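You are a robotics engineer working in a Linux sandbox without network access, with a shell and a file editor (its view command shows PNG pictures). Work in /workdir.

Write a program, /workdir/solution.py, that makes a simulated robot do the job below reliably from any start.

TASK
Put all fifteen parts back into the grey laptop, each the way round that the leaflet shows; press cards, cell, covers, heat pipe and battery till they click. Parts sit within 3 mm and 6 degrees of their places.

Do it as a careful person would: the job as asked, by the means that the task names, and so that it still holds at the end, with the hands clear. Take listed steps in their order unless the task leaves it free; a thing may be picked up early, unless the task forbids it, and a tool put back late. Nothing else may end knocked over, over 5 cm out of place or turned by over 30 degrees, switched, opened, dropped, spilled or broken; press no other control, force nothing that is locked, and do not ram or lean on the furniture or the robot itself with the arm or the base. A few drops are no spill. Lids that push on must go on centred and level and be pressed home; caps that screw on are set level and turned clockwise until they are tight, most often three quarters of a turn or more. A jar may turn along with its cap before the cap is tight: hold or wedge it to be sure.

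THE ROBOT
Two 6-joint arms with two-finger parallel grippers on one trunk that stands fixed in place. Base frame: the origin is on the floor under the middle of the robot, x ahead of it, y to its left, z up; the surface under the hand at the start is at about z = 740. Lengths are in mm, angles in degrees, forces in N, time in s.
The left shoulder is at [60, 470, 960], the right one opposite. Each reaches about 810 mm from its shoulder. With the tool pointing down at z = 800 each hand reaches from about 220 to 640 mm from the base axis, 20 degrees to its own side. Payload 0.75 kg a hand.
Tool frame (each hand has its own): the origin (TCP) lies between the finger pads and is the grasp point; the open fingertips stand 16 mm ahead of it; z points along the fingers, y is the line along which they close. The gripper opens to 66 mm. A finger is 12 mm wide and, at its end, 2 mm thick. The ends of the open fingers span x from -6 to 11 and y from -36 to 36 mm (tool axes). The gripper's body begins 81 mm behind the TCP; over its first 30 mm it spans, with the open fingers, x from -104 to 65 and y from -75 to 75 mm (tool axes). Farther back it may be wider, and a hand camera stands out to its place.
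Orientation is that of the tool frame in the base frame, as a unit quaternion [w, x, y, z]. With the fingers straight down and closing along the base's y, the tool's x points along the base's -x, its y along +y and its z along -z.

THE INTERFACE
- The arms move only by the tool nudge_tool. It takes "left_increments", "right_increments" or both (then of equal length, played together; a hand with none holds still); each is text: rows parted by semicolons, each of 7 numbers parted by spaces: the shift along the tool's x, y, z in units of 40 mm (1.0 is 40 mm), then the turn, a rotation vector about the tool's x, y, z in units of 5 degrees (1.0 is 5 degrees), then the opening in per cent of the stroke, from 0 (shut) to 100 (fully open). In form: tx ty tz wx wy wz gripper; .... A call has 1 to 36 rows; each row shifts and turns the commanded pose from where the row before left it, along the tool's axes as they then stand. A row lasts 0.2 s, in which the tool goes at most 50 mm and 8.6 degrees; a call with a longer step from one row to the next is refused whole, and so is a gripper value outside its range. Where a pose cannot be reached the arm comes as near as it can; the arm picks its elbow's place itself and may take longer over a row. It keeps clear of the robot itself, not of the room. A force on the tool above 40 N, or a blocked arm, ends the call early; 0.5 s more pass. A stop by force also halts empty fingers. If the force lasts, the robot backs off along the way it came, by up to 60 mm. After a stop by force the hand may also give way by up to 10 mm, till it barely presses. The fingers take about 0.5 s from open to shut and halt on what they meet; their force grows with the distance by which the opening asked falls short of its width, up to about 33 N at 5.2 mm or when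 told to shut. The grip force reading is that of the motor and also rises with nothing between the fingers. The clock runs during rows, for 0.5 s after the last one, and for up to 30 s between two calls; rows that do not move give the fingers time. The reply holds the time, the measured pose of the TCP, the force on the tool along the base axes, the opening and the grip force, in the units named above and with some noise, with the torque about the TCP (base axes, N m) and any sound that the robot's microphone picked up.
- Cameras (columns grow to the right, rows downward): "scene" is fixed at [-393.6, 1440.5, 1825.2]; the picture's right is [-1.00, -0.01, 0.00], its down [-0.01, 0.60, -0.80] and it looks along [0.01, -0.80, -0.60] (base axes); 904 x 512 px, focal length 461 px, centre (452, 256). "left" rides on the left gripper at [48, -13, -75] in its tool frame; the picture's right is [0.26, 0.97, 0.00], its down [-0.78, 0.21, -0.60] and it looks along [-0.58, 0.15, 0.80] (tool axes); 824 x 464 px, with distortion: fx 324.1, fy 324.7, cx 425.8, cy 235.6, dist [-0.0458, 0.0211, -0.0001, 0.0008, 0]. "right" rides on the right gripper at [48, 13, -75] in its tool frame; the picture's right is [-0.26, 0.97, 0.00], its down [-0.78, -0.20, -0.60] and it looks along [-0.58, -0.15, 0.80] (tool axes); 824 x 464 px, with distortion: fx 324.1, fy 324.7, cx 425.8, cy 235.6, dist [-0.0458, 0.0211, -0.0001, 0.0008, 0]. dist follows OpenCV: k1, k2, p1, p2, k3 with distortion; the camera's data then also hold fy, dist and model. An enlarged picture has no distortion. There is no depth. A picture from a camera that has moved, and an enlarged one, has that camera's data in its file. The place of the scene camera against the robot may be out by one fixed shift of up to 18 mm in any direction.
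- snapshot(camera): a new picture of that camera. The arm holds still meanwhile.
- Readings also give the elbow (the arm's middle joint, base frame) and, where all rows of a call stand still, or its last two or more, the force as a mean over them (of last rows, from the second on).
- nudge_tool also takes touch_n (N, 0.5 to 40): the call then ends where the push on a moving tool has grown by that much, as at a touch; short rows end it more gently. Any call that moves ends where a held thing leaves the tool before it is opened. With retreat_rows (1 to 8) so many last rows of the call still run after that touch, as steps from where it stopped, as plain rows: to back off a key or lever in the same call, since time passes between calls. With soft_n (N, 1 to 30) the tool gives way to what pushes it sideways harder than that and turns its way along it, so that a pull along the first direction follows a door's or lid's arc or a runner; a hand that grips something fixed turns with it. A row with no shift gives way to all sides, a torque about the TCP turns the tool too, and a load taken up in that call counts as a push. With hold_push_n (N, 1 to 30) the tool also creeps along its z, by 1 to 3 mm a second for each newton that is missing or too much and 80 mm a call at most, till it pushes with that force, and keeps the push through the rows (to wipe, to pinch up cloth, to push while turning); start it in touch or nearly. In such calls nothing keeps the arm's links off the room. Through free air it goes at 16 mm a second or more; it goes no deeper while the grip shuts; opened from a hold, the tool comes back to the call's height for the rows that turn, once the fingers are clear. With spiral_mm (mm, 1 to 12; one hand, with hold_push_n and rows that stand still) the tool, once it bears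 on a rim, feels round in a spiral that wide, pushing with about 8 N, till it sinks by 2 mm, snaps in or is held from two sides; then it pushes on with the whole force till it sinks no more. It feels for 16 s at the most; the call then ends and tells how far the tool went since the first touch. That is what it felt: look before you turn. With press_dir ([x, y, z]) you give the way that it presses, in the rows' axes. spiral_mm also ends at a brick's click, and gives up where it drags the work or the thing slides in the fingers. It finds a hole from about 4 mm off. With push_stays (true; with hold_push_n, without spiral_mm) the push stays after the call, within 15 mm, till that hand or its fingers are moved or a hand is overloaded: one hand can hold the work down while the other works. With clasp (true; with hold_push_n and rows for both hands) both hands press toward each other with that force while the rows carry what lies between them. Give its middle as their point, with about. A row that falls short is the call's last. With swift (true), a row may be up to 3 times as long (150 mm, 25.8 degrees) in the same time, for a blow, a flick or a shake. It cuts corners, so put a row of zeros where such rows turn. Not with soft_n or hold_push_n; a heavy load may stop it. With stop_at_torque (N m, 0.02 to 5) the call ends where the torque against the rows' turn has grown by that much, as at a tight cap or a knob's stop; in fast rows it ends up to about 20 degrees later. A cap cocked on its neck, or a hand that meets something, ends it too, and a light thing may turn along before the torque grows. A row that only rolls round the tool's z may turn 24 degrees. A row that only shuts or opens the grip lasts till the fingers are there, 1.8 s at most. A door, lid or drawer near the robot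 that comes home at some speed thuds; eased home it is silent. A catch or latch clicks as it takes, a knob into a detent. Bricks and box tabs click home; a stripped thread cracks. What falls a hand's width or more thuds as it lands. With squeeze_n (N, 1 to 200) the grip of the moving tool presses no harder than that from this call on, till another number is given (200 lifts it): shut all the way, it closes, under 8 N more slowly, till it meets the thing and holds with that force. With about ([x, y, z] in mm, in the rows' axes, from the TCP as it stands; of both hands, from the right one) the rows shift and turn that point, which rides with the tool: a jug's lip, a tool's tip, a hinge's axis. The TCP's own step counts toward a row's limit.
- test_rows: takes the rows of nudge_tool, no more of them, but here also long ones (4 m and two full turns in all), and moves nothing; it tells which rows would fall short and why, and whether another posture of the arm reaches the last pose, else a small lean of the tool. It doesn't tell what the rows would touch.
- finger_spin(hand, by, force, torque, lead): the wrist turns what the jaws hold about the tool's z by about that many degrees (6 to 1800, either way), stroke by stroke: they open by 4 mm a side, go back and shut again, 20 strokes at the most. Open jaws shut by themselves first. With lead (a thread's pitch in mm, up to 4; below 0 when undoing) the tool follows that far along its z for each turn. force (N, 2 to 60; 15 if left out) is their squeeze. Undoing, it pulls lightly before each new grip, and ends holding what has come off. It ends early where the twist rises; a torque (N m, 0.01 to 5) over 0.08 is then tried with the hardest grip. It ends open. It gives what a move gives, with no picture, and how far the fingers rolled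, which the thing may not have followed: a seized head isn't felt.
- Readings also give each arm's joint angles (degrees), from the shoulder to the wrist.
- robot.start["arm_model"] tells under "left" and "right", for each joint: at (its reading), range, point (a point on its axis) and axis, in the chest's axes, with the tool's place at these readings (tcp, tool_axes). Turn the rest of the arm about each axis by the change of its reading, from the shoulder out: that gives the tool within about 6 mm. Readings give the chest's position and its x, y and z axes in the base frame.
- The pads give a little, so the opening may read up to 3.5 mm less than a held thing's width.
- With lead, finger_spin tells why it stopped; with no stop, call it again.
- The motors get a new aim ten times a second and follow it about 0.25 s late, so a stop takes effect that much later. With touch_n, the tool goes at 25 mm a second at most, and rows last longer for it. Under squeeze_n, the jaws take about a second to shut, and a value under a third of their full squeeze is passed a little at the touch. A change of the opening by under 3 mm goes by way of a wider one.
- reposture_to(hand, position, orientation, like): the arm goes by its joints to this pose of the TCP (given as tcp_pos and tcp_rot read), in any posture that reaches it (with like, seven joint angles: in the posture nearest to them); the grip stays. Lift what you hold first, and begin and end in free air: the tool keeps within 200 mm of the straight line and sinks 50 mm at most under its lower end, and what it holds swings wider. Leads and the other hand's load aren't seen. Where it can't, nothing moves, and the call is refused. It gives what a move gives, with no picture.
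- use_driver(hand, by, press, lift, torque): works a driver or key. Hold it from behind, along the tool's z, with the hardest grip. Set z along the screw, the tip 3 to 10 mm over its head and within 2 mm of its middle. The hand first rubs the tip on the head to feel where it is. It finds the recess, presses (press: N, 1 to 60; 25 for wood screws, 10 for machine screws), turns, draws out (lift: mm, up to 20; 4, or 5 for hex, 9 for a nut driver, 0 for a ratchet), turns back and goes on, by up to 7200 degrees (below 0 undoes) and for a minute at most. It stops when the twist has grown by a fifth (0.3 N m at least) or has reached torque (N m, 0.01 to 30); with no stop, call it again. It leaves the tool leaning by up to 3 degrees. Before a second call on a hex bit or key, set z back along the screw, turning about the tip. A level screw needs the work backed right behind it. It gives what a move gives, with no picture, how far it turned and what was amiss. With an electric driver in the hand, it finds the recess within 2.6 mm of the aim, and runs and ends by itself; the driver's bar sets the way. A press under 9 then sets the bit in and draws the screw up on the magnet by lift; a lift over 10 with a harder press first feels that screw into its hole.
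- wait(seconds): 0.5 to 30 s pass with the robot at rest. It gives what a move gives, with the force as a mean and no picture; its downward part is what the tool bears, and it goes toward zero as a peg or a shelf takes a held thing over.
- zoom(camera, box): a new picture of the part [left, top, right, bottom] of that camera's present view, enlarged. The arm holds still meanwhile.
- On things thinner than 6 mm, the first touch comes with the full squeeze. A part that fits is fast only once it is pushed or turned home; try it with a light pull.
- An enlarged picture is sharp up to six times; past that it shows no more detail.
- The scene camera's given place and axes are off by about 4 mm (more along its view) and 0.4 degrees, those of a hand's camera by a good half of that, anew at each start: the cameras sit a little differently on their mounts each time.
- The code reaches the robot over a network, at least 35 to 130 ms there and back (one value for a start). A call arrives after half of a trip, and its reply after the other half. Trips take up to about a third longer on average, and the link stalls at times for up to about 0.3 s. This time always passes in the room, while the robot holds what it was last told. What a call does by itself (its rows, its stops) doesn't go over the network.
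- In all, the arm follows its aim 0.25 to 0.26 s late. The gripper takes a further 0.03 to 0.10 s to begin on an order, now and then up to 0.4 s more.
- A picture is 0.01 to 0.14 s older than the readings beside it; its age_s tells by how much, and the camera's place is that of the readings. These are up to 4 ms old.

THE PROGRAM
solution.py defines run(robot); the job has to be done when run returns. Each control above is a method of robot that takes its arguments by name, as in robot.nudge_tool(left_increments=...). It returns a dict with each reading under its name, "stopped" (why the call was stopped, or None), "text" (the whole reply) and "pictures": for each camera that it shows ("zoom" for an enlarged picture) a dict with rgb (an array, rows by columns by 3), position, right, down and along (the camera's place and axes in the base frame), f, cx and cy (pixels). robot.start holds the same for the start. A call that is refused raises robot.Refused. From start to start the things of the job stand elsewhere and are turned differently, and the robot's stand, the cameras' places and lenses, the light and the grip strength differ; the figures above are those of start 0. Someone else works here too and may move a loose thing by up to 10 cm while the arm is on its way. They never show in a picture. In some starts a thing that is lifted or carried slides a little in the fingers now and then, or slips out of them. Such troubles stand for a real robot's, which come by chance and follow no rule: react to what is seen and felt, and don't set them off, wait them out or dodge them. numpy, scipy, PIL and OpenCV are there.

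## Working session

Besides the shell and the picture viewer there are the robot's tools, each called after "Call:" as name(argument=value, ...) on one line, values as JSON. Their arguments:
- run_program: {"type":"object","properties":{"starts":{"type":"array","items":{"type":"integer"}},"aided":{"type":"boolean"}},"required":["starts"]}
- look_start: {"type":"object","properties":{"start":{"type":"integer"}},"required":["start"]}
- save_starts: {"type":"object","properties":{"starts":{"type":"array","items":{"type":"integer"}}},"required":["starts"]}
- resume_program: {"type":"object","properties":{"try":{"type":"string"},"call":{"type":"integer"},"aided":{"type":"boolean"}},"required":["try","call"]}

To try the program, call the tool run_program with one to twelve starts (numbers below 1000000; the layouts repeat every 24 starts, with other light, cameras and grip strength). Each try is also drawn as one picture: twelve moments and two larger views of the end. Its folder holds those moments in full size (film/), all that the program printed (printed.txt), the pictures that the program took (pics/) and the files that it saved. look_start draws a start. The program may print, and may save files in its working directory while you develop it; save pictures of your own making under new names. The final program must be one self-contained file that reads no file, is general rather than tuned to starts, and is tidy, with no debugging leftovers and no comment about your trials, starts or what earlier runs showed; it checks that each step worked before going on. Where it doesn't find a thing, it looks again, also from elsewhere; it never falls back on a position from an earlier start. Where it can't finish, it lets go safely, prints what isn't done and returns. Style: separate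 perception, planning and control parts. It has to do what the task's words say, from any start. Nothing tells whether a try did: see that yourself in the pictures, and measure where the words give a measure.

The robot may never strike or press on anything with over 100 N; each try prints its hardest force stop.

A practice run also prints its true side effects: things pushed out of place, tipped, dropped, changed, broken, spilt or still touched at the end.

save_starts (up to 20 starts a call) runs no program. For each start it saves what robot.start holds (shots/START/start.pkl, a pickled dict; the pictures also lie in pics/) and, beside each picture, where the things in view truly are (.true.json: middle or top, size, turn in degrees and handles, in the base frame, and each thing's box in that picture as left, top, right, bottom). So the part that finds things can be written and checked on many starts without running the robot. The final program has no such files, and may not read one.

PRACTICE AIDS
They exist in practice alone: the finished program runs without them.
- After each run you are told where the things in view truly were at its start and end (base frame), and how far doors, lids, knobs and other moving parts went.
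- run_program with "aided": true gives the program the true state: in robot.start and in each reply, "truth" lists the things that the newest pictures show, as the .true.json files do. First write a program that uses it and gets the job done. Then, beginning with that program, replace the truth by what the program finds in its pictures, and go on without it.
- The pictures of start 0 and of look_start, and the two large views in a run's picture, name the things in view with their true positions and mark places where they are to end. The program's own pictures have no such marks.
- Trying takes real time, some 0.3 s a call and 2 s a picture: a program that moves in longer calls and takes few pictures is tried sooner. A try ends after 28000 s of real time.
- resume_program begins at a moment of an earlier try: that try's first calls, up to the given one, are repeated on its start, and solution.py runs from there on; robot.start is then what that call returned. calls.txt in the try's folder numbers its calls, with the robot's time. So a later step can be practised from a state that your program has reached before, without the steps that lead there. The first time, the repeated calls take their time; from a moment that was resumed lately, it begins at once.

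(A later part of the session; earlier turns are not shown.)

View /tmp/m.png

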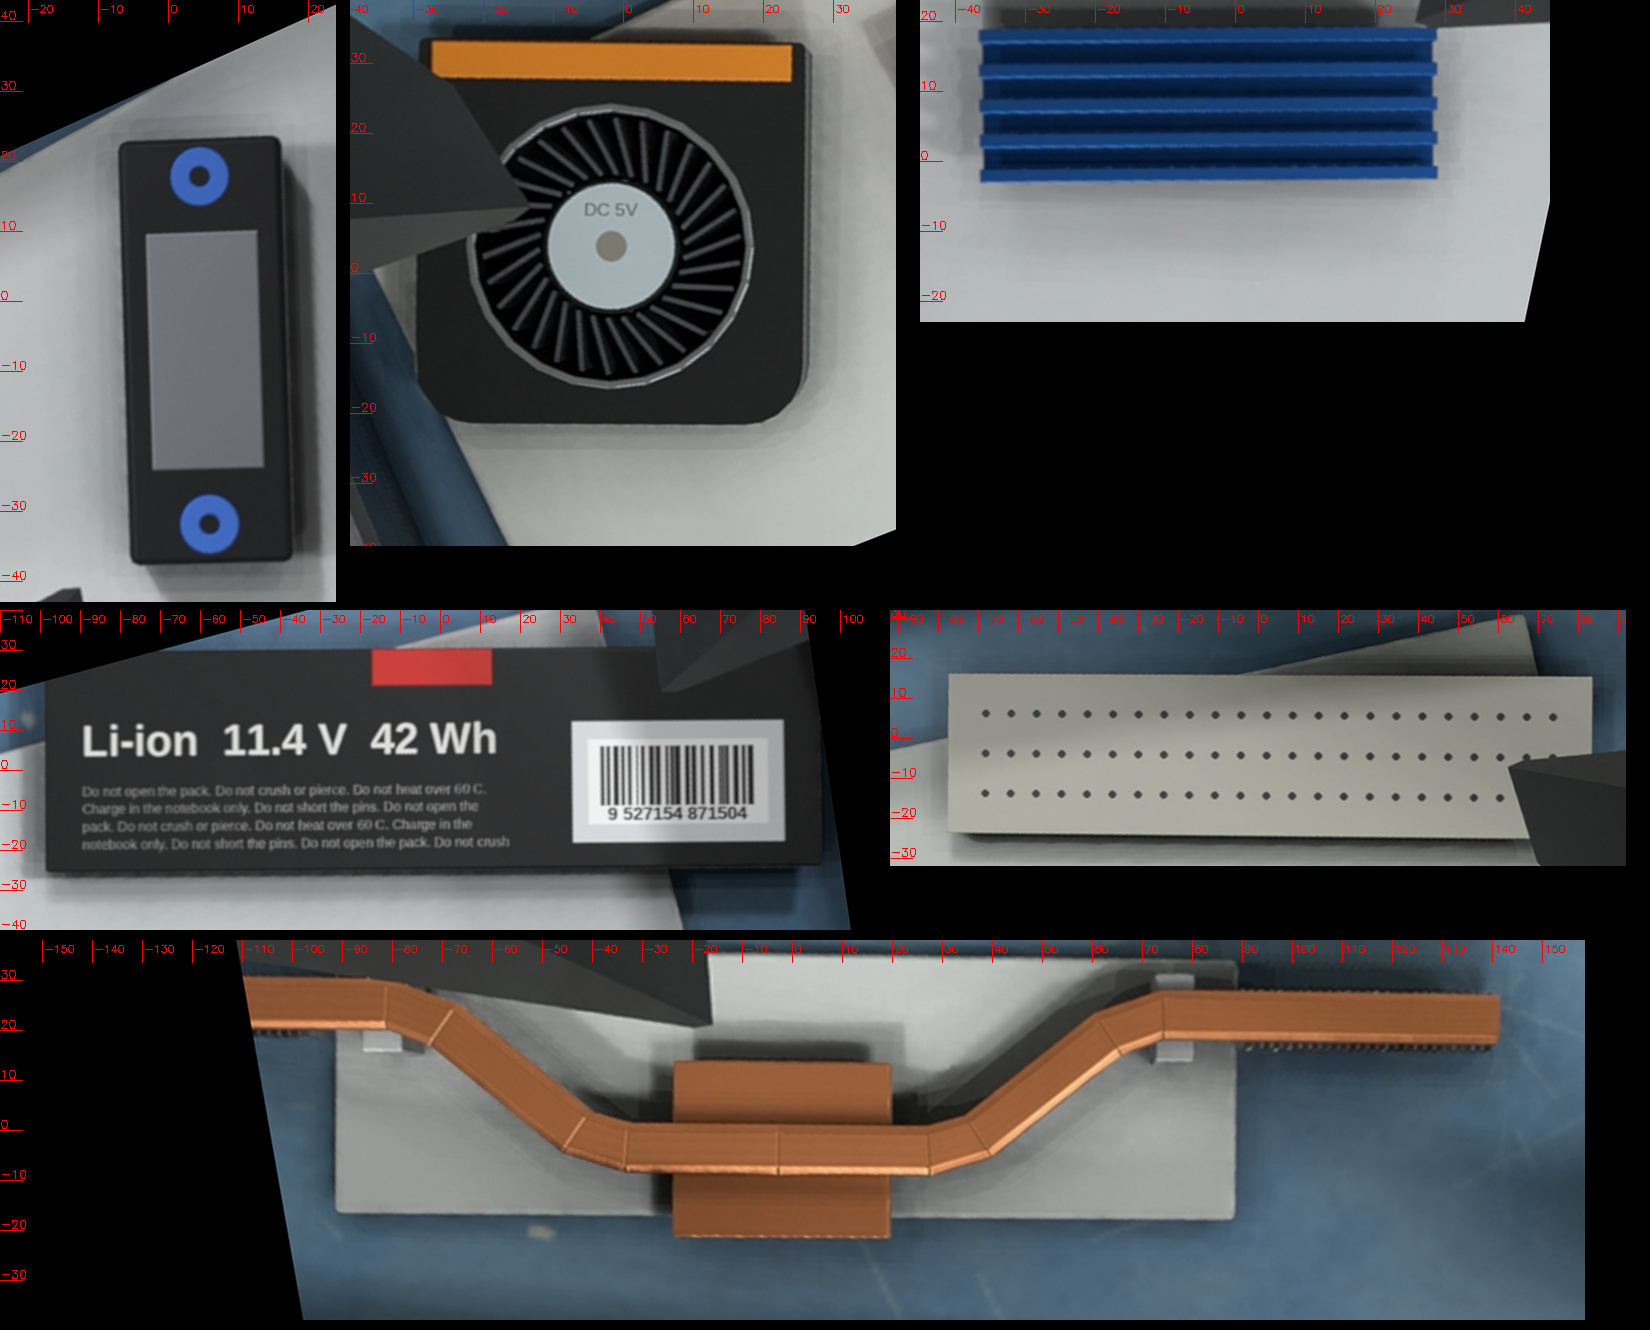

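```bash
cd /workdir; ls; ls dev src runs; cat src/00_head.py; cat dev/core0.py
```

```text
dev
pics
runs
shots
solution.py
src
start0
dev:
T006.pkl
T008.pkl
ba.py
ba0.pkl
ba1.pkl
ba2.pkl
base.py
core0.py
e1.py
e2.py
e3.py
e4.py
e5.py
fitguide.py
fitlap.py
guides.py
kin.py
lapfit.pkl
lm.py
map.pkl
mkmap.py
mont.py
ortho_scene.py
partortho.py
partortho2.py
vis.py

runs:
003_start1
004_start0
005_start0
006_start0
007_start0
008_start0

src:
00_head.py
"""Refit the fifteen parts of an opened laptop with a two-armed robot.

Layout: geometry, models, perception, planning, control, the job.
Lengths are in mm and angles in degrees. A pose is a 4x4 matrix; a_b maps frame b into frame a.
"""
import itertools
from dataclasses import dataclass, field

import cv2
import numpy as np
from scipy.spatial.transform import Rotation


class Trouble(Exception):
    """A step did not work out."""


# ---------------------------------------------------------------- geometry

def pose(position=(0, 0, 0), rotation=None):
    matrix = np.eye(4)
    matrix[:3, 3] = position
    if rotation is not None:
        matrix[:3, :3] = rotation
    return matrix


def shift(x=0.0, y=0.0, z=0.0):
    return pose((x, y, z))


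def turn(x=0.0, y=0.0, z=0.0):
    """The pose that turns by the rotation vector (x, y, z)."""
    return pose(rotation=Rotation.from_rotvec([x, y, z], degrees=True).as_matrix())


def inv(a):
    return pose(-a[:3, :3].T @ a[:3, 3], a[:3, :3].T)


def apply(a, points):
    return np.asarray(points, float) @ a[:3, :3].T + a[:3, 3]


def rotvec(a):
    return Rotation.from_matrix(a[:3, :3]).as_rotvec(degrees=True)


def yaw_of(a):
    return np.degrees(np.arctan2(a[1, 0] - a[0, 1], a[0, 0] + a[1, 1]))


def tilt_of(a):
    return np.degrees(np.arccos(np.clip(a[2, 2], -1, 1)))


def levelled(a):
    return shift(*a[:3, 3]) @ turn(z=yaw_of(a))


def wrap(angle, period=360.0):
    return (angle + period / 2) % period - period / 2


def norm(vector):
    return float(np.linalg.norm(vector))

@dataclass
class Prism:
    outline: np.ndarray
    low: float
    high: float
    colour: tuple
    traced: bool = True

    def corners(self):
        return np.vstack([np.c_[self.outline, np.full(len(self.outline), z)] for z in (self.high, self.low)])

def block(x0, x1, y0, y1, low, high, colour, traced=True):
    return Prism(np.array([[x0, y0], [x1, y0], [x1, y1], [x0, y1]], float), low, high, colour, traced)

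def disc(x, y, radius, low, high, colour, traced=True):
    angles = np.linspace(0, 2 * np.pi, 20, endpoint=False)
    return Prism(np.c_[x + radius * np.cos(angles), y + radius * np.sin(angles)], low, high, colour, traced)

class View:
    def __init__(self, picture):
        f = picture['f']
        self.matrix = np.array([[f, 0, picture['cx'] - 0.5], [0, picture.get('fy', f), picture['cy'] - 0.5], [0, 0, 1]])
        self.image = np.asarray(picture['rgb'], np.float32)
        self.size = self.image.shape[1::-1]
        if 'dist' in picture:
            maps = cv2.initUndistortRectifyMap(self.matrix, np.asarray(picture['dist'], float), None, self.matrix, self.size, cv2.CV_32FC1)
            self.image = cv2.remap(self.image, *maps, cv2.INTER_CUBIC)
        axes = np.array([picture['right'], picture['down'], picture['along']]).T
        self.read = pose(picture['position'], Rotation.from_matrix(axes).as_matrix())
        self.hidden = np.zeros(self.image.shape[:2], np.uint8)
    def project(self, camera_thing, points):
        rays = apply(camera_thing, points) @ self.matrix.T
        return rays[..., :2] / np.maximum(rays[..., 2:], 5.0)
    def sample(self, pixels, image=None, interp=cv2.INTER_LINEAR, border=0):
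        return cv2.remap(self.image if image is None else image, np.ascontiguousarray(pixels, np.float32), None, interp, borderValue=border)
    def ortho(self, T, u0, u1, v0, v1, z, res):
        V, U = np.meshgrid(np.arange(v1, v0, -res), np.arange(u0, u1, res), indexing='ij')
        return self.sample(self.project(T, np.stack([U, V, np.full_like(U, z)], -1)), interp=cv2.INTER_CUBIC)

def paint(image, pixels, value):
    hull = cv2.convexHull((np.clip(pixels, -4000, 4000) * 16).astype(np.int32))
    cv2.fillConvexPoly(image, hull, value, shift=4)

def edge_samples(view, prisms, T, spacing):
    eye = inv(T)[:3, 3]
    labels = np.full(view.hidden.shape, -1, np.int16)
    for k in np.argsort([p.high for p in prisms], kind='stable'):
        paint(labels, view.project(T, prisms[k].corners()), int(k))
    labels[view.hidden > 0] = -2
    pts, tan, own, meta = [], [], [], []
    for k, p in enumerate(prisms):
        if not p.traced: continue
        for s, (a, b) in enumerate(zip(p.outline, np.roll(p.outline, -1, 0))):
            d = b - a; n = max(1, int(norm(d) / spacing)); t = (np.arange(n) + 0.5) / n
            facing = (eye[:2] - a) @ [d[1], -d[0]] > 0
            pts.append(np.c_[a + t[:, None] * d, np.full(n, p.low if facing else p.high)])
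            tan.append(np.tile([*d / norm(d), 0], (n, 1))); own += [k] * n; meta += [(s, x, facing) for x in t]
    pts, tan, own, meta = np.vstack(pts), np.vstack(tan), np.array(own), np.array(meta)
    px = view.project(T, pts); along = view.project(T, pts + 0.1 * tan) - px
    nrm = np.c_[-along[:, 1], along[:, 0]] / np.linalg.norm(along, axis=1, keepdims=True).clip(1e-9)
    at = lambda d: view.sample((px + d * nrm)[:, None], labels, cv2.INTER_NEAREST, -2)[:, 0]
    ok = (at(-2) == own) & (at(2) != own) & (at(2) != -2) & (at(4) != -2)
    return pts[ok], px[ok], nrm[ok], own[ok], at(2)[ok], meta[ok]

def find_edges(view, prisms, px, nrm, own, out, reach):
    steps = np.arange(-reach - 1.5, reach + 1.6, 0.5)
    tan = nrm[:, ::-1] * [1, -1]
    prof = sum(view.sample(px[:, None] + steps[None, :, None] * nrm[:, None] + s * tan[:, None]) for s in (-1, 0, 1)) / 3
    col = np.array([p.colour for p in prisms], float)
    e = np.where((out >= 0)[:, None], col[own] - col[out], prof[:, 0] - prof[:, -1])
    e /= np.linalg.norm(e, axis=1, keepdims=True).clip(1e-6)
    sc = np.einsum('nsc,nc->ns', prof[:, :-4] - prof[:, 4:], e)
    k = sc[:, 1:-1].argmax(1) + 1; i = np.arange(len(k))
    a, b, c = sc[i, k - 1], sc[i, k], sc[i, k + 1]
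    off = steps[k + 2] + 0.25 * (a - c) / np.minimum(a - 2 * b + c, -1e-6)
    good = (b >= a) & (b >= c) & (b > 8)
    return off, good, b
def save(f, im): cv2.imwrite(f, np.ascontiguousarray(np.clip(im, 0, 255).astype('u1')[..., ::-1]))
def overlay(view, prisms, T, scale=1, box=None, gain=1):
    im = cv2.resize(np.clip(view.image * gain, 0, 255).astype('u1'), None, fx=scale, fy=scale, interpolation=cv2.INTER_CUBIC)
    _, px, *_ = edge_samples(view, prisms, T, 1.0)
    for p in (px + 0.5) * scale - 0.5: cv2.circle(im, tuple((p * 16).astype(int)), 10, (255, 0, 255), -1, cv2.LINE_AA, 4)
    return im
import pickle, sys, json, time
np.set_printoptions(suppress=True, precision=2, linewidth=220)
def bandpass(gray, valid, lo=0.8, hi=4.0):
    w = valid.astype('f4'); g = np.log(gray + 20) * w
    blur = lambda s: cv2.GaussianBlur(g, (0, 0), s) / np.maximum(cv2.GaussianBlur(w, (0, 0), s), 1e-3)
    return (blur(lo) - blur(hi)) * w
def fit_pose(view, T, pts, target, dirs, scale, iters=8):
    for _ in range(iters):
        r = ((view.project(T, pts) - target) * dirs).sum(1)
        steps = [T @ shift(*e[:3] * 0.01) @ turn(*e[3:] * 0.01) for e in np.eye(6)]
        J = np.array([(((view.project(S, pts) - target) * dirs).sum(1) - r) * 100 for S in steps]).T
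        w = 1 / (1 + (r / scale) ** 2) ** 2
        d = -np.linalg.solve(J.T @ (J * w[:, None]) + 1e-3 * np.eye(6), J.T @ (w * r))
        T = T @ shift(*d[:3]) @ turn(*d[3:])
    return T, r
MAPBOX = (-170, 170, -35, 112)
def texloc(view, T, M, res, sched=((30, 40), (6, 24), (2, 16), (1, 14))):
    for rad, tile in sched:
        u0, u1, v0, v1 = MAPBOX; R = int(rad / res); t = int(tile / res)
        o = view.ortho(T, u0 - R * res, u1 + R * res, v0 - R * res, v1 + R * res, 0, res).mean(-1).clip(0)
        o = bandpass(o, cv2.erode((o > 0).astype('u1'), np.ones((5, 5))))
        P, Q = [], []
        for y in range(0, M.shape[0] - t, t // 2):
            for x in range(0, M.shape[1] - t, t // 2):
                m = M[y:y + t, x:x + t]
                if (m != 0).mean() < 0.6: continue
                c = cv2.matchTemplate(o[y:y + t + 2 * R, x:x + t + 2 * R], m, cv2.TM_CCORR_NORMED)
                _, s, _, (i, j) = cv2.minMaxLoc(c)
                if s < (0.25 if rad > 10 else 0.45) or not (0 < i < c.shape[1] - 1 and 0 < j < c.shape[0] - 1): continue
                sub = lambda a, b, d: 0.5 * (a - d) / min(a - 2 * b + d, -1e-6)
                p = np.array([u0 + (x + t / 2 - .5) * res, v1 - (y + t / 2 - .5) * res, 0])
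                P.append(p); Q.append(p + [(i - R + sub(*c[j, i - 1:i + 2])) * res, -(j - R + sub(*c[j - 1:j + 2, i])) * res, 0])
        P, Q = np.array(P), np.array(Q)
        if rad > 3:
            A, inl = cv2.estimateAffine2D(P[:, :2].copy(), Q[:, :2].copy(), ransacReprojThreshold=rad / 10); inl = inl.ravel() > 0; P, Q = P[inl], Q[inl]
        tgt = view.project(T, Q)
        for sc in (30, 5, 1) if rad > 3 else (2, 0.7):
            T, r = fit_pose(view, T, np.repeat(P, 2, 0), np.repeat(tgt, 2, 0), np.tile(np.eye(2), (len(P), 1)), sc)
    return T, len(P), np.median(abs(r))
def _m(p, R): return pose(p, Rotation.from_matrix(np.array(R).T).as_matrix())
CAM = {'left': _m([47.6, -13, -75], [[0.257, 0.966, 0], [-0.775, 0.206, -0.598], [-0.578, 0.153, 0.802]]), 'right': _m([47.6, 12.6, -74.8], [[-0.257, 0.966, 0], [-0.775, -0.206, -0.598], [-0.578, -0.153, 0.802]])}
```

```bash
cd /workdir; cat dev/base.py; cat dev/kin.py; cat dev/e5.py; cat dev/mont.py; cat dev/lm.py
```

```text
import numpy as np, cv2, json, pickle, time
from scipy.spatial.transform import Rotation as Rot

DOWN = np.array([[-1., 0, 0], [0, 1, 0], [0, 0, -1]])
def qmat(q): return Rot.from_quat([q[1], q[2], q[3], q[0]]).as_matrix()
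def rz(a): return Rot.from_euler('z', a, degrees=True).as_matrix()
def ry(a): return Rot.from_euler('y', a, degrees=True).as_matrix()
def rx(a): return Rot.from_euler('x', a, degrees=True).as_matrix()

class Arm:
    def __init__(s, robot, hand, st):
        s.robot, s.hand, s.st = robot, hand, st
        s.p = np.array(st['r'][hand + '_tcp_pos']); s.R = qmat(st['r'][hand + '_tcp_rot']); s.g = 100
    def meas(s):
        r = s.st['r']; return np.array(r[s.hand + '_tcp_pos']), qmat(r[s.hand + '_tcp_rot'])
    def rows(s, p0, R0, p, R, g, step=40, turn=8):
        rv = Rot.from_matrix(R0.T @ R).as_rotvec(degrees=True)
        n = int(max(1, np.ceil(np.linalg.norm(p - p0) / step), np.ceil(np.linalg.norm(rv) / turn)))
        out = []; Rc = R0
        for i in range(n):
            t = Rc.T @ (p - p0) / n / 40
            out.append(list(t) + list(rv / n / 5) + [g])
            Rc = Rc @ Rot.from_rotvec(rv / n, degrees=True).as_matrix()
        return out
    def send(s, rows, **kw):
        txt = '; '.join(' '.join('%.5f' % v for v in r) for r in rows)
        r = s.robot.nudge_tool(**{s.hand + '_increments': txt}, **kw)
        s.st['r'] = r
        return r
    def move(s, p, R=None, g=None, step=40, turn=8, **kw):
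        p = np.array(p, float); R = s.R if R is None else R; g = s.g if g is None else g
        rows = s.rows(s.p, s.R, p, R, g, step, turn)
        for i in range(0, len(rows), 36):
            r = s.send(rows[i:i + 36], **kw)
        s.p, s.R, s.g = p, R, g
        pm, Rm = s.meas()
        print(s.hand, 'cmd', p.round(1), 'meas-cmd', (pm - p).round(1), Rot.from_matrix(Rm @ R.T).as_rotvec(degrees=True).round(2), 'F', r[s.hand + '_ft_force'], 'J', r[s.hand + '_joint angles'], r['stopped'], 't', r['time_s'])
        return r
UPPER, UPPER_BEND, FORE, HAND = 305.94, 11.31, 300.0, 199.8
SIDE = {'left': -1.0, 'right': 1.0}
SHOULDER = {'left': np.array([60., 470., 960.]), 'right': np.array([60., -470., 960.])}
Q_LO = np.array([-175., -104, 2, -175, -105, -175]); Q_HI = np.array([175., 70, 178, 175, 126, 175])
def six(j): return np.array([j[0], j[1], j[3], j[4], j[5], j[6]], float)
def fk(hand, q):
    s = SIDE[hand]
    A = rz(s * q[0])
    elbow = SHOULDER[hand] + A @ ry(q[1] + UPPER_BEND) @ [0, 0, UPPER]
    B = A @ ry(q[1] + q[2])
    wrist = elbow + B @ [0, 0, FORE]
    R = B @ rz(s * q[3]) @ ry(q[4]) @ rz(s * q[5])
    return wrist + R[:, 2] * HAND, R
def ik(hand, p, R, near=None):
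    s = SIDE[hand]
    w = p - R[:, 2] * HAND - SHOULDER[hand]
    d = np.linalg.norm(w)
    c = (d * d - UPPER ** 2 - FORE ** 2) / (2 * UPPER * FORE)
    if abs(c) > 1: return None
    bend = np.arccos(c)
    q0 = s * np.degrees(np.arctan2(w[1], w[0]))
    q1 = np.degrees(np.arctan2(np.hypot(w[0], w[1]), w[2]) - np.arctan2(FORE * np.sin(bend), UPPER + FORE * c)) - UPPER_BEND
    q2 = np.degrees(bend) + UPPER_BEND
    M = (rz(s * q0) @ ry(q1 + q2)).T @ R
    q3 = s * np.degrees(np.arctan2(M[1, 2], M[0, 2])); q4 = np.degrees(np.arccos(np.clip(M[2, 2], -1, 1))); q5 = s * np.degrees(np.arctan2(M[2, 1], -M[2, 0]))
    return np.array([q0, q1, q2, q3, q4, q5])
def jmove(arm, q, g=None, step=40, turn=8, hold=0, quiet=False, **kw):
    g = arm.g if g is None else g
    q0 = ik(arm.hand, arm.p, arm.R); q = np.array(q, float)
    n = 1
    while True:
        P = [fk(arm.hand, q0 + (q - q0) * i / n) for i in range(n + 1)]; P[0] = (arm.p, arm.R)
        if all(np.linalg.norm(b[0] - a[0]) <= step and Rot.from_matrix(a[1].T @ b[1]).magnitude() <= np.radians(turn) for a, b in zip(P, P[1:])): break
        n += 1
    rows = [list(a[1].T @ (b[0] - a[0]) / 40) + list(Rot.from_matrix(a[1].T @ b[1]).as_rotvec(degrees=True) / 5) + [g] for a, b in zip(P, P[1:])]
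    rows += [[0] * 6 + [g]] * hold
    for i in range(0, len(rows), 36): r = arm.send(rows[i:i + 36], **kw)
    arm.p, arm.R = P[-1]; arm.g = g
    h = arm.hand; pm, Rm = arm.meas()
    qm = six(r[h + '_joint angles'])
    if not quiet: print(h, 'q', q.round(2), 'qm-q', (qm - q).round(2), 'p', pm, 'F', r[h + '_ft_force'], r[h + '_ft_torque'], r['stopped'], 't', r['time_s'])
    return r
def pose(yaw=0, tilt=0):
    "tool turned by yaw about the vertical (0: camera on the robot's side); tilt>0 swings the fingers away from the camera side"
    return rz(yaw) @ DOWN @ ry(-tilt)
def goto(arm, p, R, **kw):
    q = ik(arm.hand, np.array(p, float), R)
    assert q is not None and (q > Q_LO).all() and (q < Q_HI).all(), (p, q)
    return jmove(arm, q, **kw)
np.set_printoptions(suppress=True, precision=2, linewidth=220)
LOG = []
def snap(robot, h, box=None, tag=''):
    r = robot.snapshot(camera=h) if box is None else robot.zoom(camera=h, box=box)
    pic = r['pictures'][h if box is None else 'zoom']
    LOG.append(dict(tag=tag, hand=h, pic=pic, r={k: v for k, v in r.items() if k != 'pictures'}))
    return pic
def look(arm, target, dist, yaw, tilt, ray=(-0.28, 0, 0.96), **kw):
    R = pose(yaw, tilt); cam = np.array([48, 13 * SIDE[arm.hand], -75.])
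    p = np.array(target) - R @ (np.array(ray) * dist) - R @ cam
    return goto(arm, p, R, quiet=True, **kw)
def run(robot):
    st = {'r': robot.start}
    R = Arm(robot, 'right', st); L = Arm(robot, 'left', st)
    goto(R, [330, -350, 1000], pose(0, 0))
    def seq(A, items):
        for tag, tgt, d, yaw, tilt, box in items:
            try: look(A, tgt, d, yaw, tilt)
            except AssertionError as e: print('no', tag, e); continue
            p = snap(robot, A.hand, box, tag)
    B = [300, 10, 600, 200]; S = [340, 30, 560, 170]
    seq(L, [('touchpad', [382, 434, 754], 200, -15, -15, B), ('drive', [462, 435, 754], 180, -15, -15, B), ('spreader', [460, 322, 754], 180, -15, -15, B),
            ('cellwifi', [528, 330, 754], 180, -15, -10, B), ('speaker', [310, 396, 754], 180, -15, -15, B), ('battery', [306, 293, 754], 280, -100, -15, B),
            ('cellwifi_o', [528, 330, 754], 200, -15, 45, B), ('spreader_o', [460, 322, 754], 200, -15, 45, B),
            ('leaf1', [680, 130, 880], 220, -15, 50, B), ('leaf2', [640, 130, 790], 220, -15, 35, B), ('leaf3', [720, 130, 960], 260, -15, 55, B),
            ('g_drive', [430, 135, 750], 170, -15, 40, B), ('g_batt', [378, 135, 750], 170, -90, 40, B), ('g_mem', [478, 70, 750], 170, -60, 40, B), ('g_fan', [515, 150, 750], 170, -90, 40, B),
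            ('pipe_l', [266, 40, 754], 240, -15, -12, [230, 0, 660, 200]), ('pipe_o', [266, 0, 754], 220, -190, -45, B)])
    goto(L, [420, 400, 860], pose(0, 0))
    for g in (100, 82, 60, 45, 33, 15, 0):
        jmove(L, ik('left', L.p, L.R), g=g, hold=3, quiet=True); snap(robot, 'left', [280, 80, 600, 260], 'finger%d' % g)
    goto(L, [420, 230, 840], pose(0, 0), g=0)
    goto(L, [420, 230, 790], pose(0, 0), step=10)
    L.move([420, 230, 760], step=5)
    L.move([420, 180, 760], step=3)
    L.move([420, 165, 760], step=3)
    snap(robot, 'left', None, 'push')
    L.move([420, 150, 760], step=3)
    snap(robot, 'left', None, 'push')
    L.move([420, 215, 765], step=10)
    r = robot.nudge_tool(left_increments='0 0 -1 0 0 0 0; 0 0 -1 0 0 0 0;0 0 -1 0 0 0 0;0 0 -1 0 0 0 0')
    r = robot.reposture_to(hand='left', position=[350, 400, 1000], orientation=[0, 0, 1, 0]); print(r['text'])
    for rows in ('-15 0 0 0 0 0 100', '0 15 0 0 0 0 100', '0 0 -15 0 0 0 100'): print(robot.test_rows(left_increments=rows)['text'])
    seq(R, [('mem', [375, -295, 754], 220, 15, -15, [250, 0, 620, 200]), ('port', [533, -260, 754], 200, 15, -10, B), ('shield', [268, -264, 754], 260, 15, -15, B),
            ('port_o', [533, -260, 754], 200, 15, 45, B), ('mem_o', [375, -295, 754], 200, 90, 45, B), ('shield_o', [268, -264, 754], 220, 90, 45, B), ('pipe_r', [266, -40, 754], 240, 15, -12, [230, 0, 660, 200]),
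            ('pipe_o', [266, 0, 754], 220, 90, 45, B), ('leaf4', [640, -50, 790], 220, 15, 35, B), ('g_port', [440, -110, 750], 170, 15, 40, B), ('g_cpu', [527, 30, 750], 200, 50, 40, B)])
    r = robot.snapshot(camera='scene'); print([t for t in r['truth'] if 'grey' in t['name']])
    pickle.dump(LOG, open('log.pkl', 'wb'))
import sys, cv2, numpy as np
# usage: mont.py out cols scale rot files...
out, cols, scale, rot = sys.argv[1], int(sys.argv[2]), float(sys.argv[3]), int(sys.argv[4])
ims = []
for f in sys.argv[5:]:
    im = cv2.imread(f)
    if rot: im = cv2.rotate(im, cv2.ROTATE_180)
    im = cv2.resize(im, None, fx=scale, fy=scale, interpolation=cv2.INTER_AREA if scale < 1 else cv2.INTER_CUBIC)
    cv2.putText(im, f.split('/')[-1][:-4], (3, 14), 0, 0.45, (0, 255, 255), 1)
    ims.append(im)
h = max(i.shape[0] for i in ims); w = max(i.shape[1] for i in ims)
rows = (len(ims) + cols - 1) // cols
M = np.zeros((rows * h, cols * w, 3), np.uint8)
for k, im in enumerate(ims):
    M[k // cols * h:k // cols * h + im.shape[0], k % cols * w:k % cols * w + im.shape[1]] = im
cv2.imwrite(out, M)
import sys, pickle, cv2, numpy as np
# lm.py log out cols scale tag...
L = pickle.load(open(sys.argv[1], 'rb')); cols = int(sys.argv[3]); sc = float(sys.argv[4])
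ims = []
for t in sys.argv[5:]:
    for k, l in enumerate(L):
        if l['tag'] == t or str(k) == t:
            im = np.ascontiguousarray(l['pic']['rgb'][..., ::-1])
            if t.startswith('leaf'): im = cv2.rotate(im, cv2.ROTATE_180)
            im = cv2.resize(im, None, fx=sc, fy=sc, interpolation=cv2.INTER_AREA); cv2.putText(im, f"{k} {l['tag']}", (3, 14), 0, 0.5, (0, 255, 255), 1); ims.append(im)
h = max(i.shape[0] for i in ims); w = max(i.shape[1] for i in ims)
M = np.zeros(((len(ims) + cols - 1) // cols * h, cols * w, 3), np.uint8)
for k, im in enumerate(ims): M[k // cols * h:k // cols * h + im.shape[0], k % cols * w:k % cols * w + im.shape[1]] = im
cv2.imwrite(sys.argv[2], M)
```

View /workdir/start0/pics/000_scene.png

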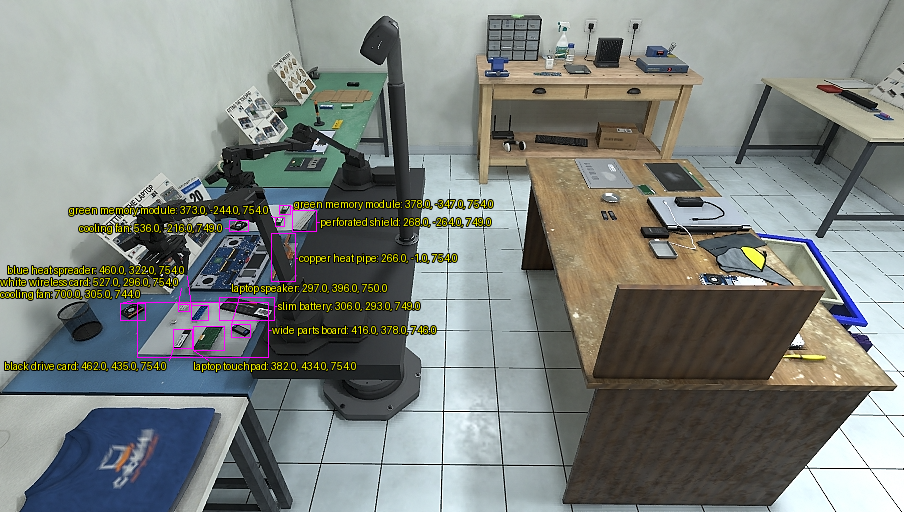

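```bash
cd /workdir; mkdir -p /tmp/v; python dev/lm.py runs/008_start0/log.pkl /tmp/v/a.png 3 0.75 0 1 2 3 4 5 25 26 27 14 31 6; python dev/lm.py runs/008_start0/log.pkl /tmp/v/b.png 3 0.75 10 11 12 13 34 35 16 19 22; python dev/lm.py runs/006_start0/log.pkl /tmp/v/c.png 3 0.75 0 2 4 6 8 10; python - <<'E'
import json,glob
for f in sorted(glob.glob('shots/0/pics/*.true.json')):
    d=json.load(open(f)); print(f)
    for t in (d if isinstance(d,list) else d.get('things',d)):
        print(' ',t)
    break
E
cat runs/008_start0/printed.txt | tail -30; ls runs/008_start0; head -20 runs/008_start0/calls.txt
```

```text
shots/0/pics/000_left.true.json
  {'name': 'laptop touchpad', 'centre': [382.0, 434.0, 754.0], 'size': [96.0, 54.0, 4.0], 'yaw': -91.0, 'tilt': 0, 'foot_top_z': [752.0, 756.0], 'box': [397, -2, 533, 81]}
  {'name': 'laptop speaker', 'centre': [297.0, 396.0, 750.0], 'size': [24.0, 62.0, 10.0], 'yaw': 62.0, 'tilt': 0, 'foot_top_z': [745.0, 755.0]}
  {'name': 'laptop speaker', 'centre': [657.0, -291.0, 745.0], 'size': [24.0, 62.0, 10.0], 'yaw': -160.0, 'tilt': 0, 'foot_top_z': [740.0, 750.0]}
  {'name': 'cooling fan', 'centre': [700.0, 305.0, 744.0], 'size': [54.0, 54.0, 9.0], 'yaw': 60.0, 'tilt': 0, 'foot_top_z': [740.0, 749.0], 'box': [283, 275, 339, 319]}
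  {'name': 'cooling fan', 'centre': [536.0, -216.0, 749.0], 'size': [54.0, 54.0, 9.0], 'yaw': -114.0, 'tilt': 0, 'foot_top_z': [745.0, 754.0]}
  {'name': 'green memory module', 'centre': [373.0, -244.0, 754.0], 'size': [70.0, 30.0, 4.0], 'yaw': -85.0, 'tilt': 0, 'foot_top_z': [752.0, 756.0]}
  {'name': 'green memory module', 'centre': [378.0, -347.0, 754.0], 'size': [70.0, 30.0, 4.0], 'yaw': -89.0, 'tilt': 0, 'foot_top_z': [752.0, 756.0]}
  {'name': 'black drive card', 'centre': [462.0, 435.0, 754.0], 'size': [80.0, 22.0, 4.0], 'yaw': -89.0, 'tilt': 0, 'foot_top_z': [752.0, 756.0], 'box': [399, 115, 489, 150]}
  {'name': 'white wireless card', 'centre': [527.0, 296.0, 754.0], 'size': [30.0, 22.0, 4.0], 'yaw': -91.0, 'tilt': 0, 'foot_top_z': [752.0, 756.0]}
  {'name': 'clock cell', 'centre': [528.0, 361.0, 754.0], 'size': [20.0, 20.0, 3.0], 'yaw': -91.0, 'tilt': 0, 'foot_top_z': [752.0, 755.0], 'box': [348, 179, 369, 198]}
  {'name': 'red port board', 'centre': [533.0, -288.0, 756.0], 'size': [44.0, 30.0, 8.0], 'yaw': -84.0, 'tilt': 0, 'foot_top_z': [752.0, 760.0]}
  {'name': 'copper heat pipe', 'centre': [266.0, -1.0, 754.0], 'size': [293.0, 52.0, 10.0], 'yaw': -86.0, 'tilt': 0, 'foot_top_z': [749.0, 759.0]}
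  {'name': 'blue heat spreader', 'centre': [460.0, 322.0, 754.0], 'size': [66.0, 22.0, 5.0], 'yaw': -93.0, 'tilt': 0, 'foot_top_z': [752.0, 757.0], 'box': [275, 91, 357, 134]}
  {'name': 'perforated shield', 'centre': [268.0, -264.0, 749.0], 'size': [160.0, 40.0, 8.0], 'yaw': 80.0, 'tilt': 0, 'foot_top_z': [745.0, 753.0]}
  {'name': 'slim battery', 'centre': [306.0, 293.0, 749.0], 'size': [196.0, 56.0, 9.0], 'yaw': 164.0, 'tilt': 0, 'foot_top_z': [745.0, 754.0], 'box': [197, -1, 288, 39]}
  {'name': 'wide parts board', 'centre': [416.0, 378.0, 746.0], 'size': [236.0, 320.0, 12.0], 'yaw': -91.0, 'tilt': 0, 'foot_top_z': [740.0, 752.0], 'box': [234, -2, 550, 236]}
left q [33.69 25.33 98.2  -0.   56.47 33.69] qm-q [-0.19 -0.53  0.1  -0.3   0.23 -0.09] p [420.6 232.6 843.8] F [-13.5, 9.6, -0.2] [-0.17, -0.29, -0.01] None t 64.9
left q [33.69 31.   99.91 -0.   49.09 33.69] qm-q [ 0.01 -0.6  -0.61 -0.3   0.51  0.21] p [423.9 228.5 797.4] F [3.3, -3.5, 6.2] [0.2, 0.3, 0.03] None t 66.7
left cmd [420. 230. 760.] meas-cmd [ 5.  -1.8  6.2] [-0.23 -0.8   0.11] F [3.5, -2.9, 5.1] J [33.6, 34.5, 0.0, 99.4, -0.3, 45.4, 33.9] None t 68.6
left cmd [420. 180. 760.] meas-cmd [ 3.7 17.1  2.7] [1.38 0.34 0.69] F [-18.5, 24.2, 11.1] J [37.3, 38.1, 0.0, 92.8, -1.2, 50.2, 38.7] None t 72.6
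left cmd [420. 165. 760.] meas-cmd [ 8.1 19.7  3.4] [ 1.37 -0.23  1.03] F [-16.6, 25.9, 12.0] J [38.3, 39.5, 0.0, 90.0, -1.5, 51.4, 40.3] None t 74.2
left cmd [420. 150. 760.] meas-cmd [ 8.8 20.1  4.1] [ 1.49 -0.23  1.03] F [-17.2, 25.6, 11.4] J [39.6, 40.9, 0.0, 87.0, -1.5, 53.0, 41.6] None t 76.1
left cmd [420. 215. 765.] meas-cmd [-2.5 -0.4 -9.3] [0.69 0.8  0.  ] F [14.1, -13.5, -4.7] J [35.6, 36.9, 0.0, 97.2, -0.1, 47.0, 35.6] None t 78.3
time_s: 81.2
left_tcp_pos: [353.2, 397.6, 991.8]
left_tcp_rot: [-0.013, 0.0, 1.0, 0.003]
left_ft_force: [14.6, -3.4, 0.7]
left_ft_torque: [-0.05, -0.37, 0.02]
left_finger_gap: 0.0
left_grip_force: 25.9
left_joint angles: [13.8, -8.1, 0.0, 112.4, 0.0, 77.3, 13.7]
left_elbow: [77.8, 466.5, 1264.0]
right_tcp_pos: [328.4, -352.8, 1000.7]
right_tcp_rot: [-0.002, -0.002, 1.0, 0.007]
right_ft_force: [1.1, 0.8, -0.6]
right_ft_torque: [-0.01, 0.01, -0.03]
right_finger_gap: 66.0
right_grip_force: 0.0
right_joint angles: [23.0, -11.3, 0.0, 113.9, 0.8, 77.3, 22.6]
right_elbow: [62.2, -467.6, 1266.7]
chest position: [-0.1, -0.0, 960.1]
chest axes: [[1.0, 0.0001, 0.0], [-0.0001, 1.0, 0.0], [0.0, 0.0, 1.0]]
left hand would fall short: row 1 (row 1: the arm is stretched; short by 336.0 mm and 0.0 degrees; no clear posture reaches the last pose from here)
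left hand would fall short: row 1 (row 1: the arm is stretched; short by 55.0 mm and 0.0 degrees; no clear posture reaches the last pose from here; it does with the tool turned by [30.0, 0.0, 0.0] degrees about the base axes)
left hand would fall short: row 1 (row 1: joint 5 at its end (1 is at the shoulder); short by 361.0 mm and 0.0 degrees; no clear posture reaches the last pose from here)
[{'name': 'grey laptop', 'centre': [453.0, 1.0, 750.0], 'size': [340.0, 241.0, 20.0], 'yaw': -91.0, 'tilt': 0, 'foot_top_z': [740.0, 760.0]}]
calls.txt
film
film.png
log.pkl
pics
printed.txt
solution.py
1 2.6 s nudge_tool
2 3.9 s nudge_tool
3 4.0 s zoom
4 5.3 s nudge_tool
5 5.4 s zoom
6 6.6 s nudge_tool
7 6.7 s zoom
8 7.8 s nudge_tool
9 7.9 s zoom
10 9.9 s nudge_tool
11 10.1 s zoom
12 12.9 s nudge_tool
13 13.0 s zoom
14 20.0 s nudge_tool
15 20.1 s zoom
16 22.9 s nudge_tool
17 23.0 s zoom
18 24.1 s nudge_tool
19 24.2 s zoom
20 25.6 s nudge_tool
```

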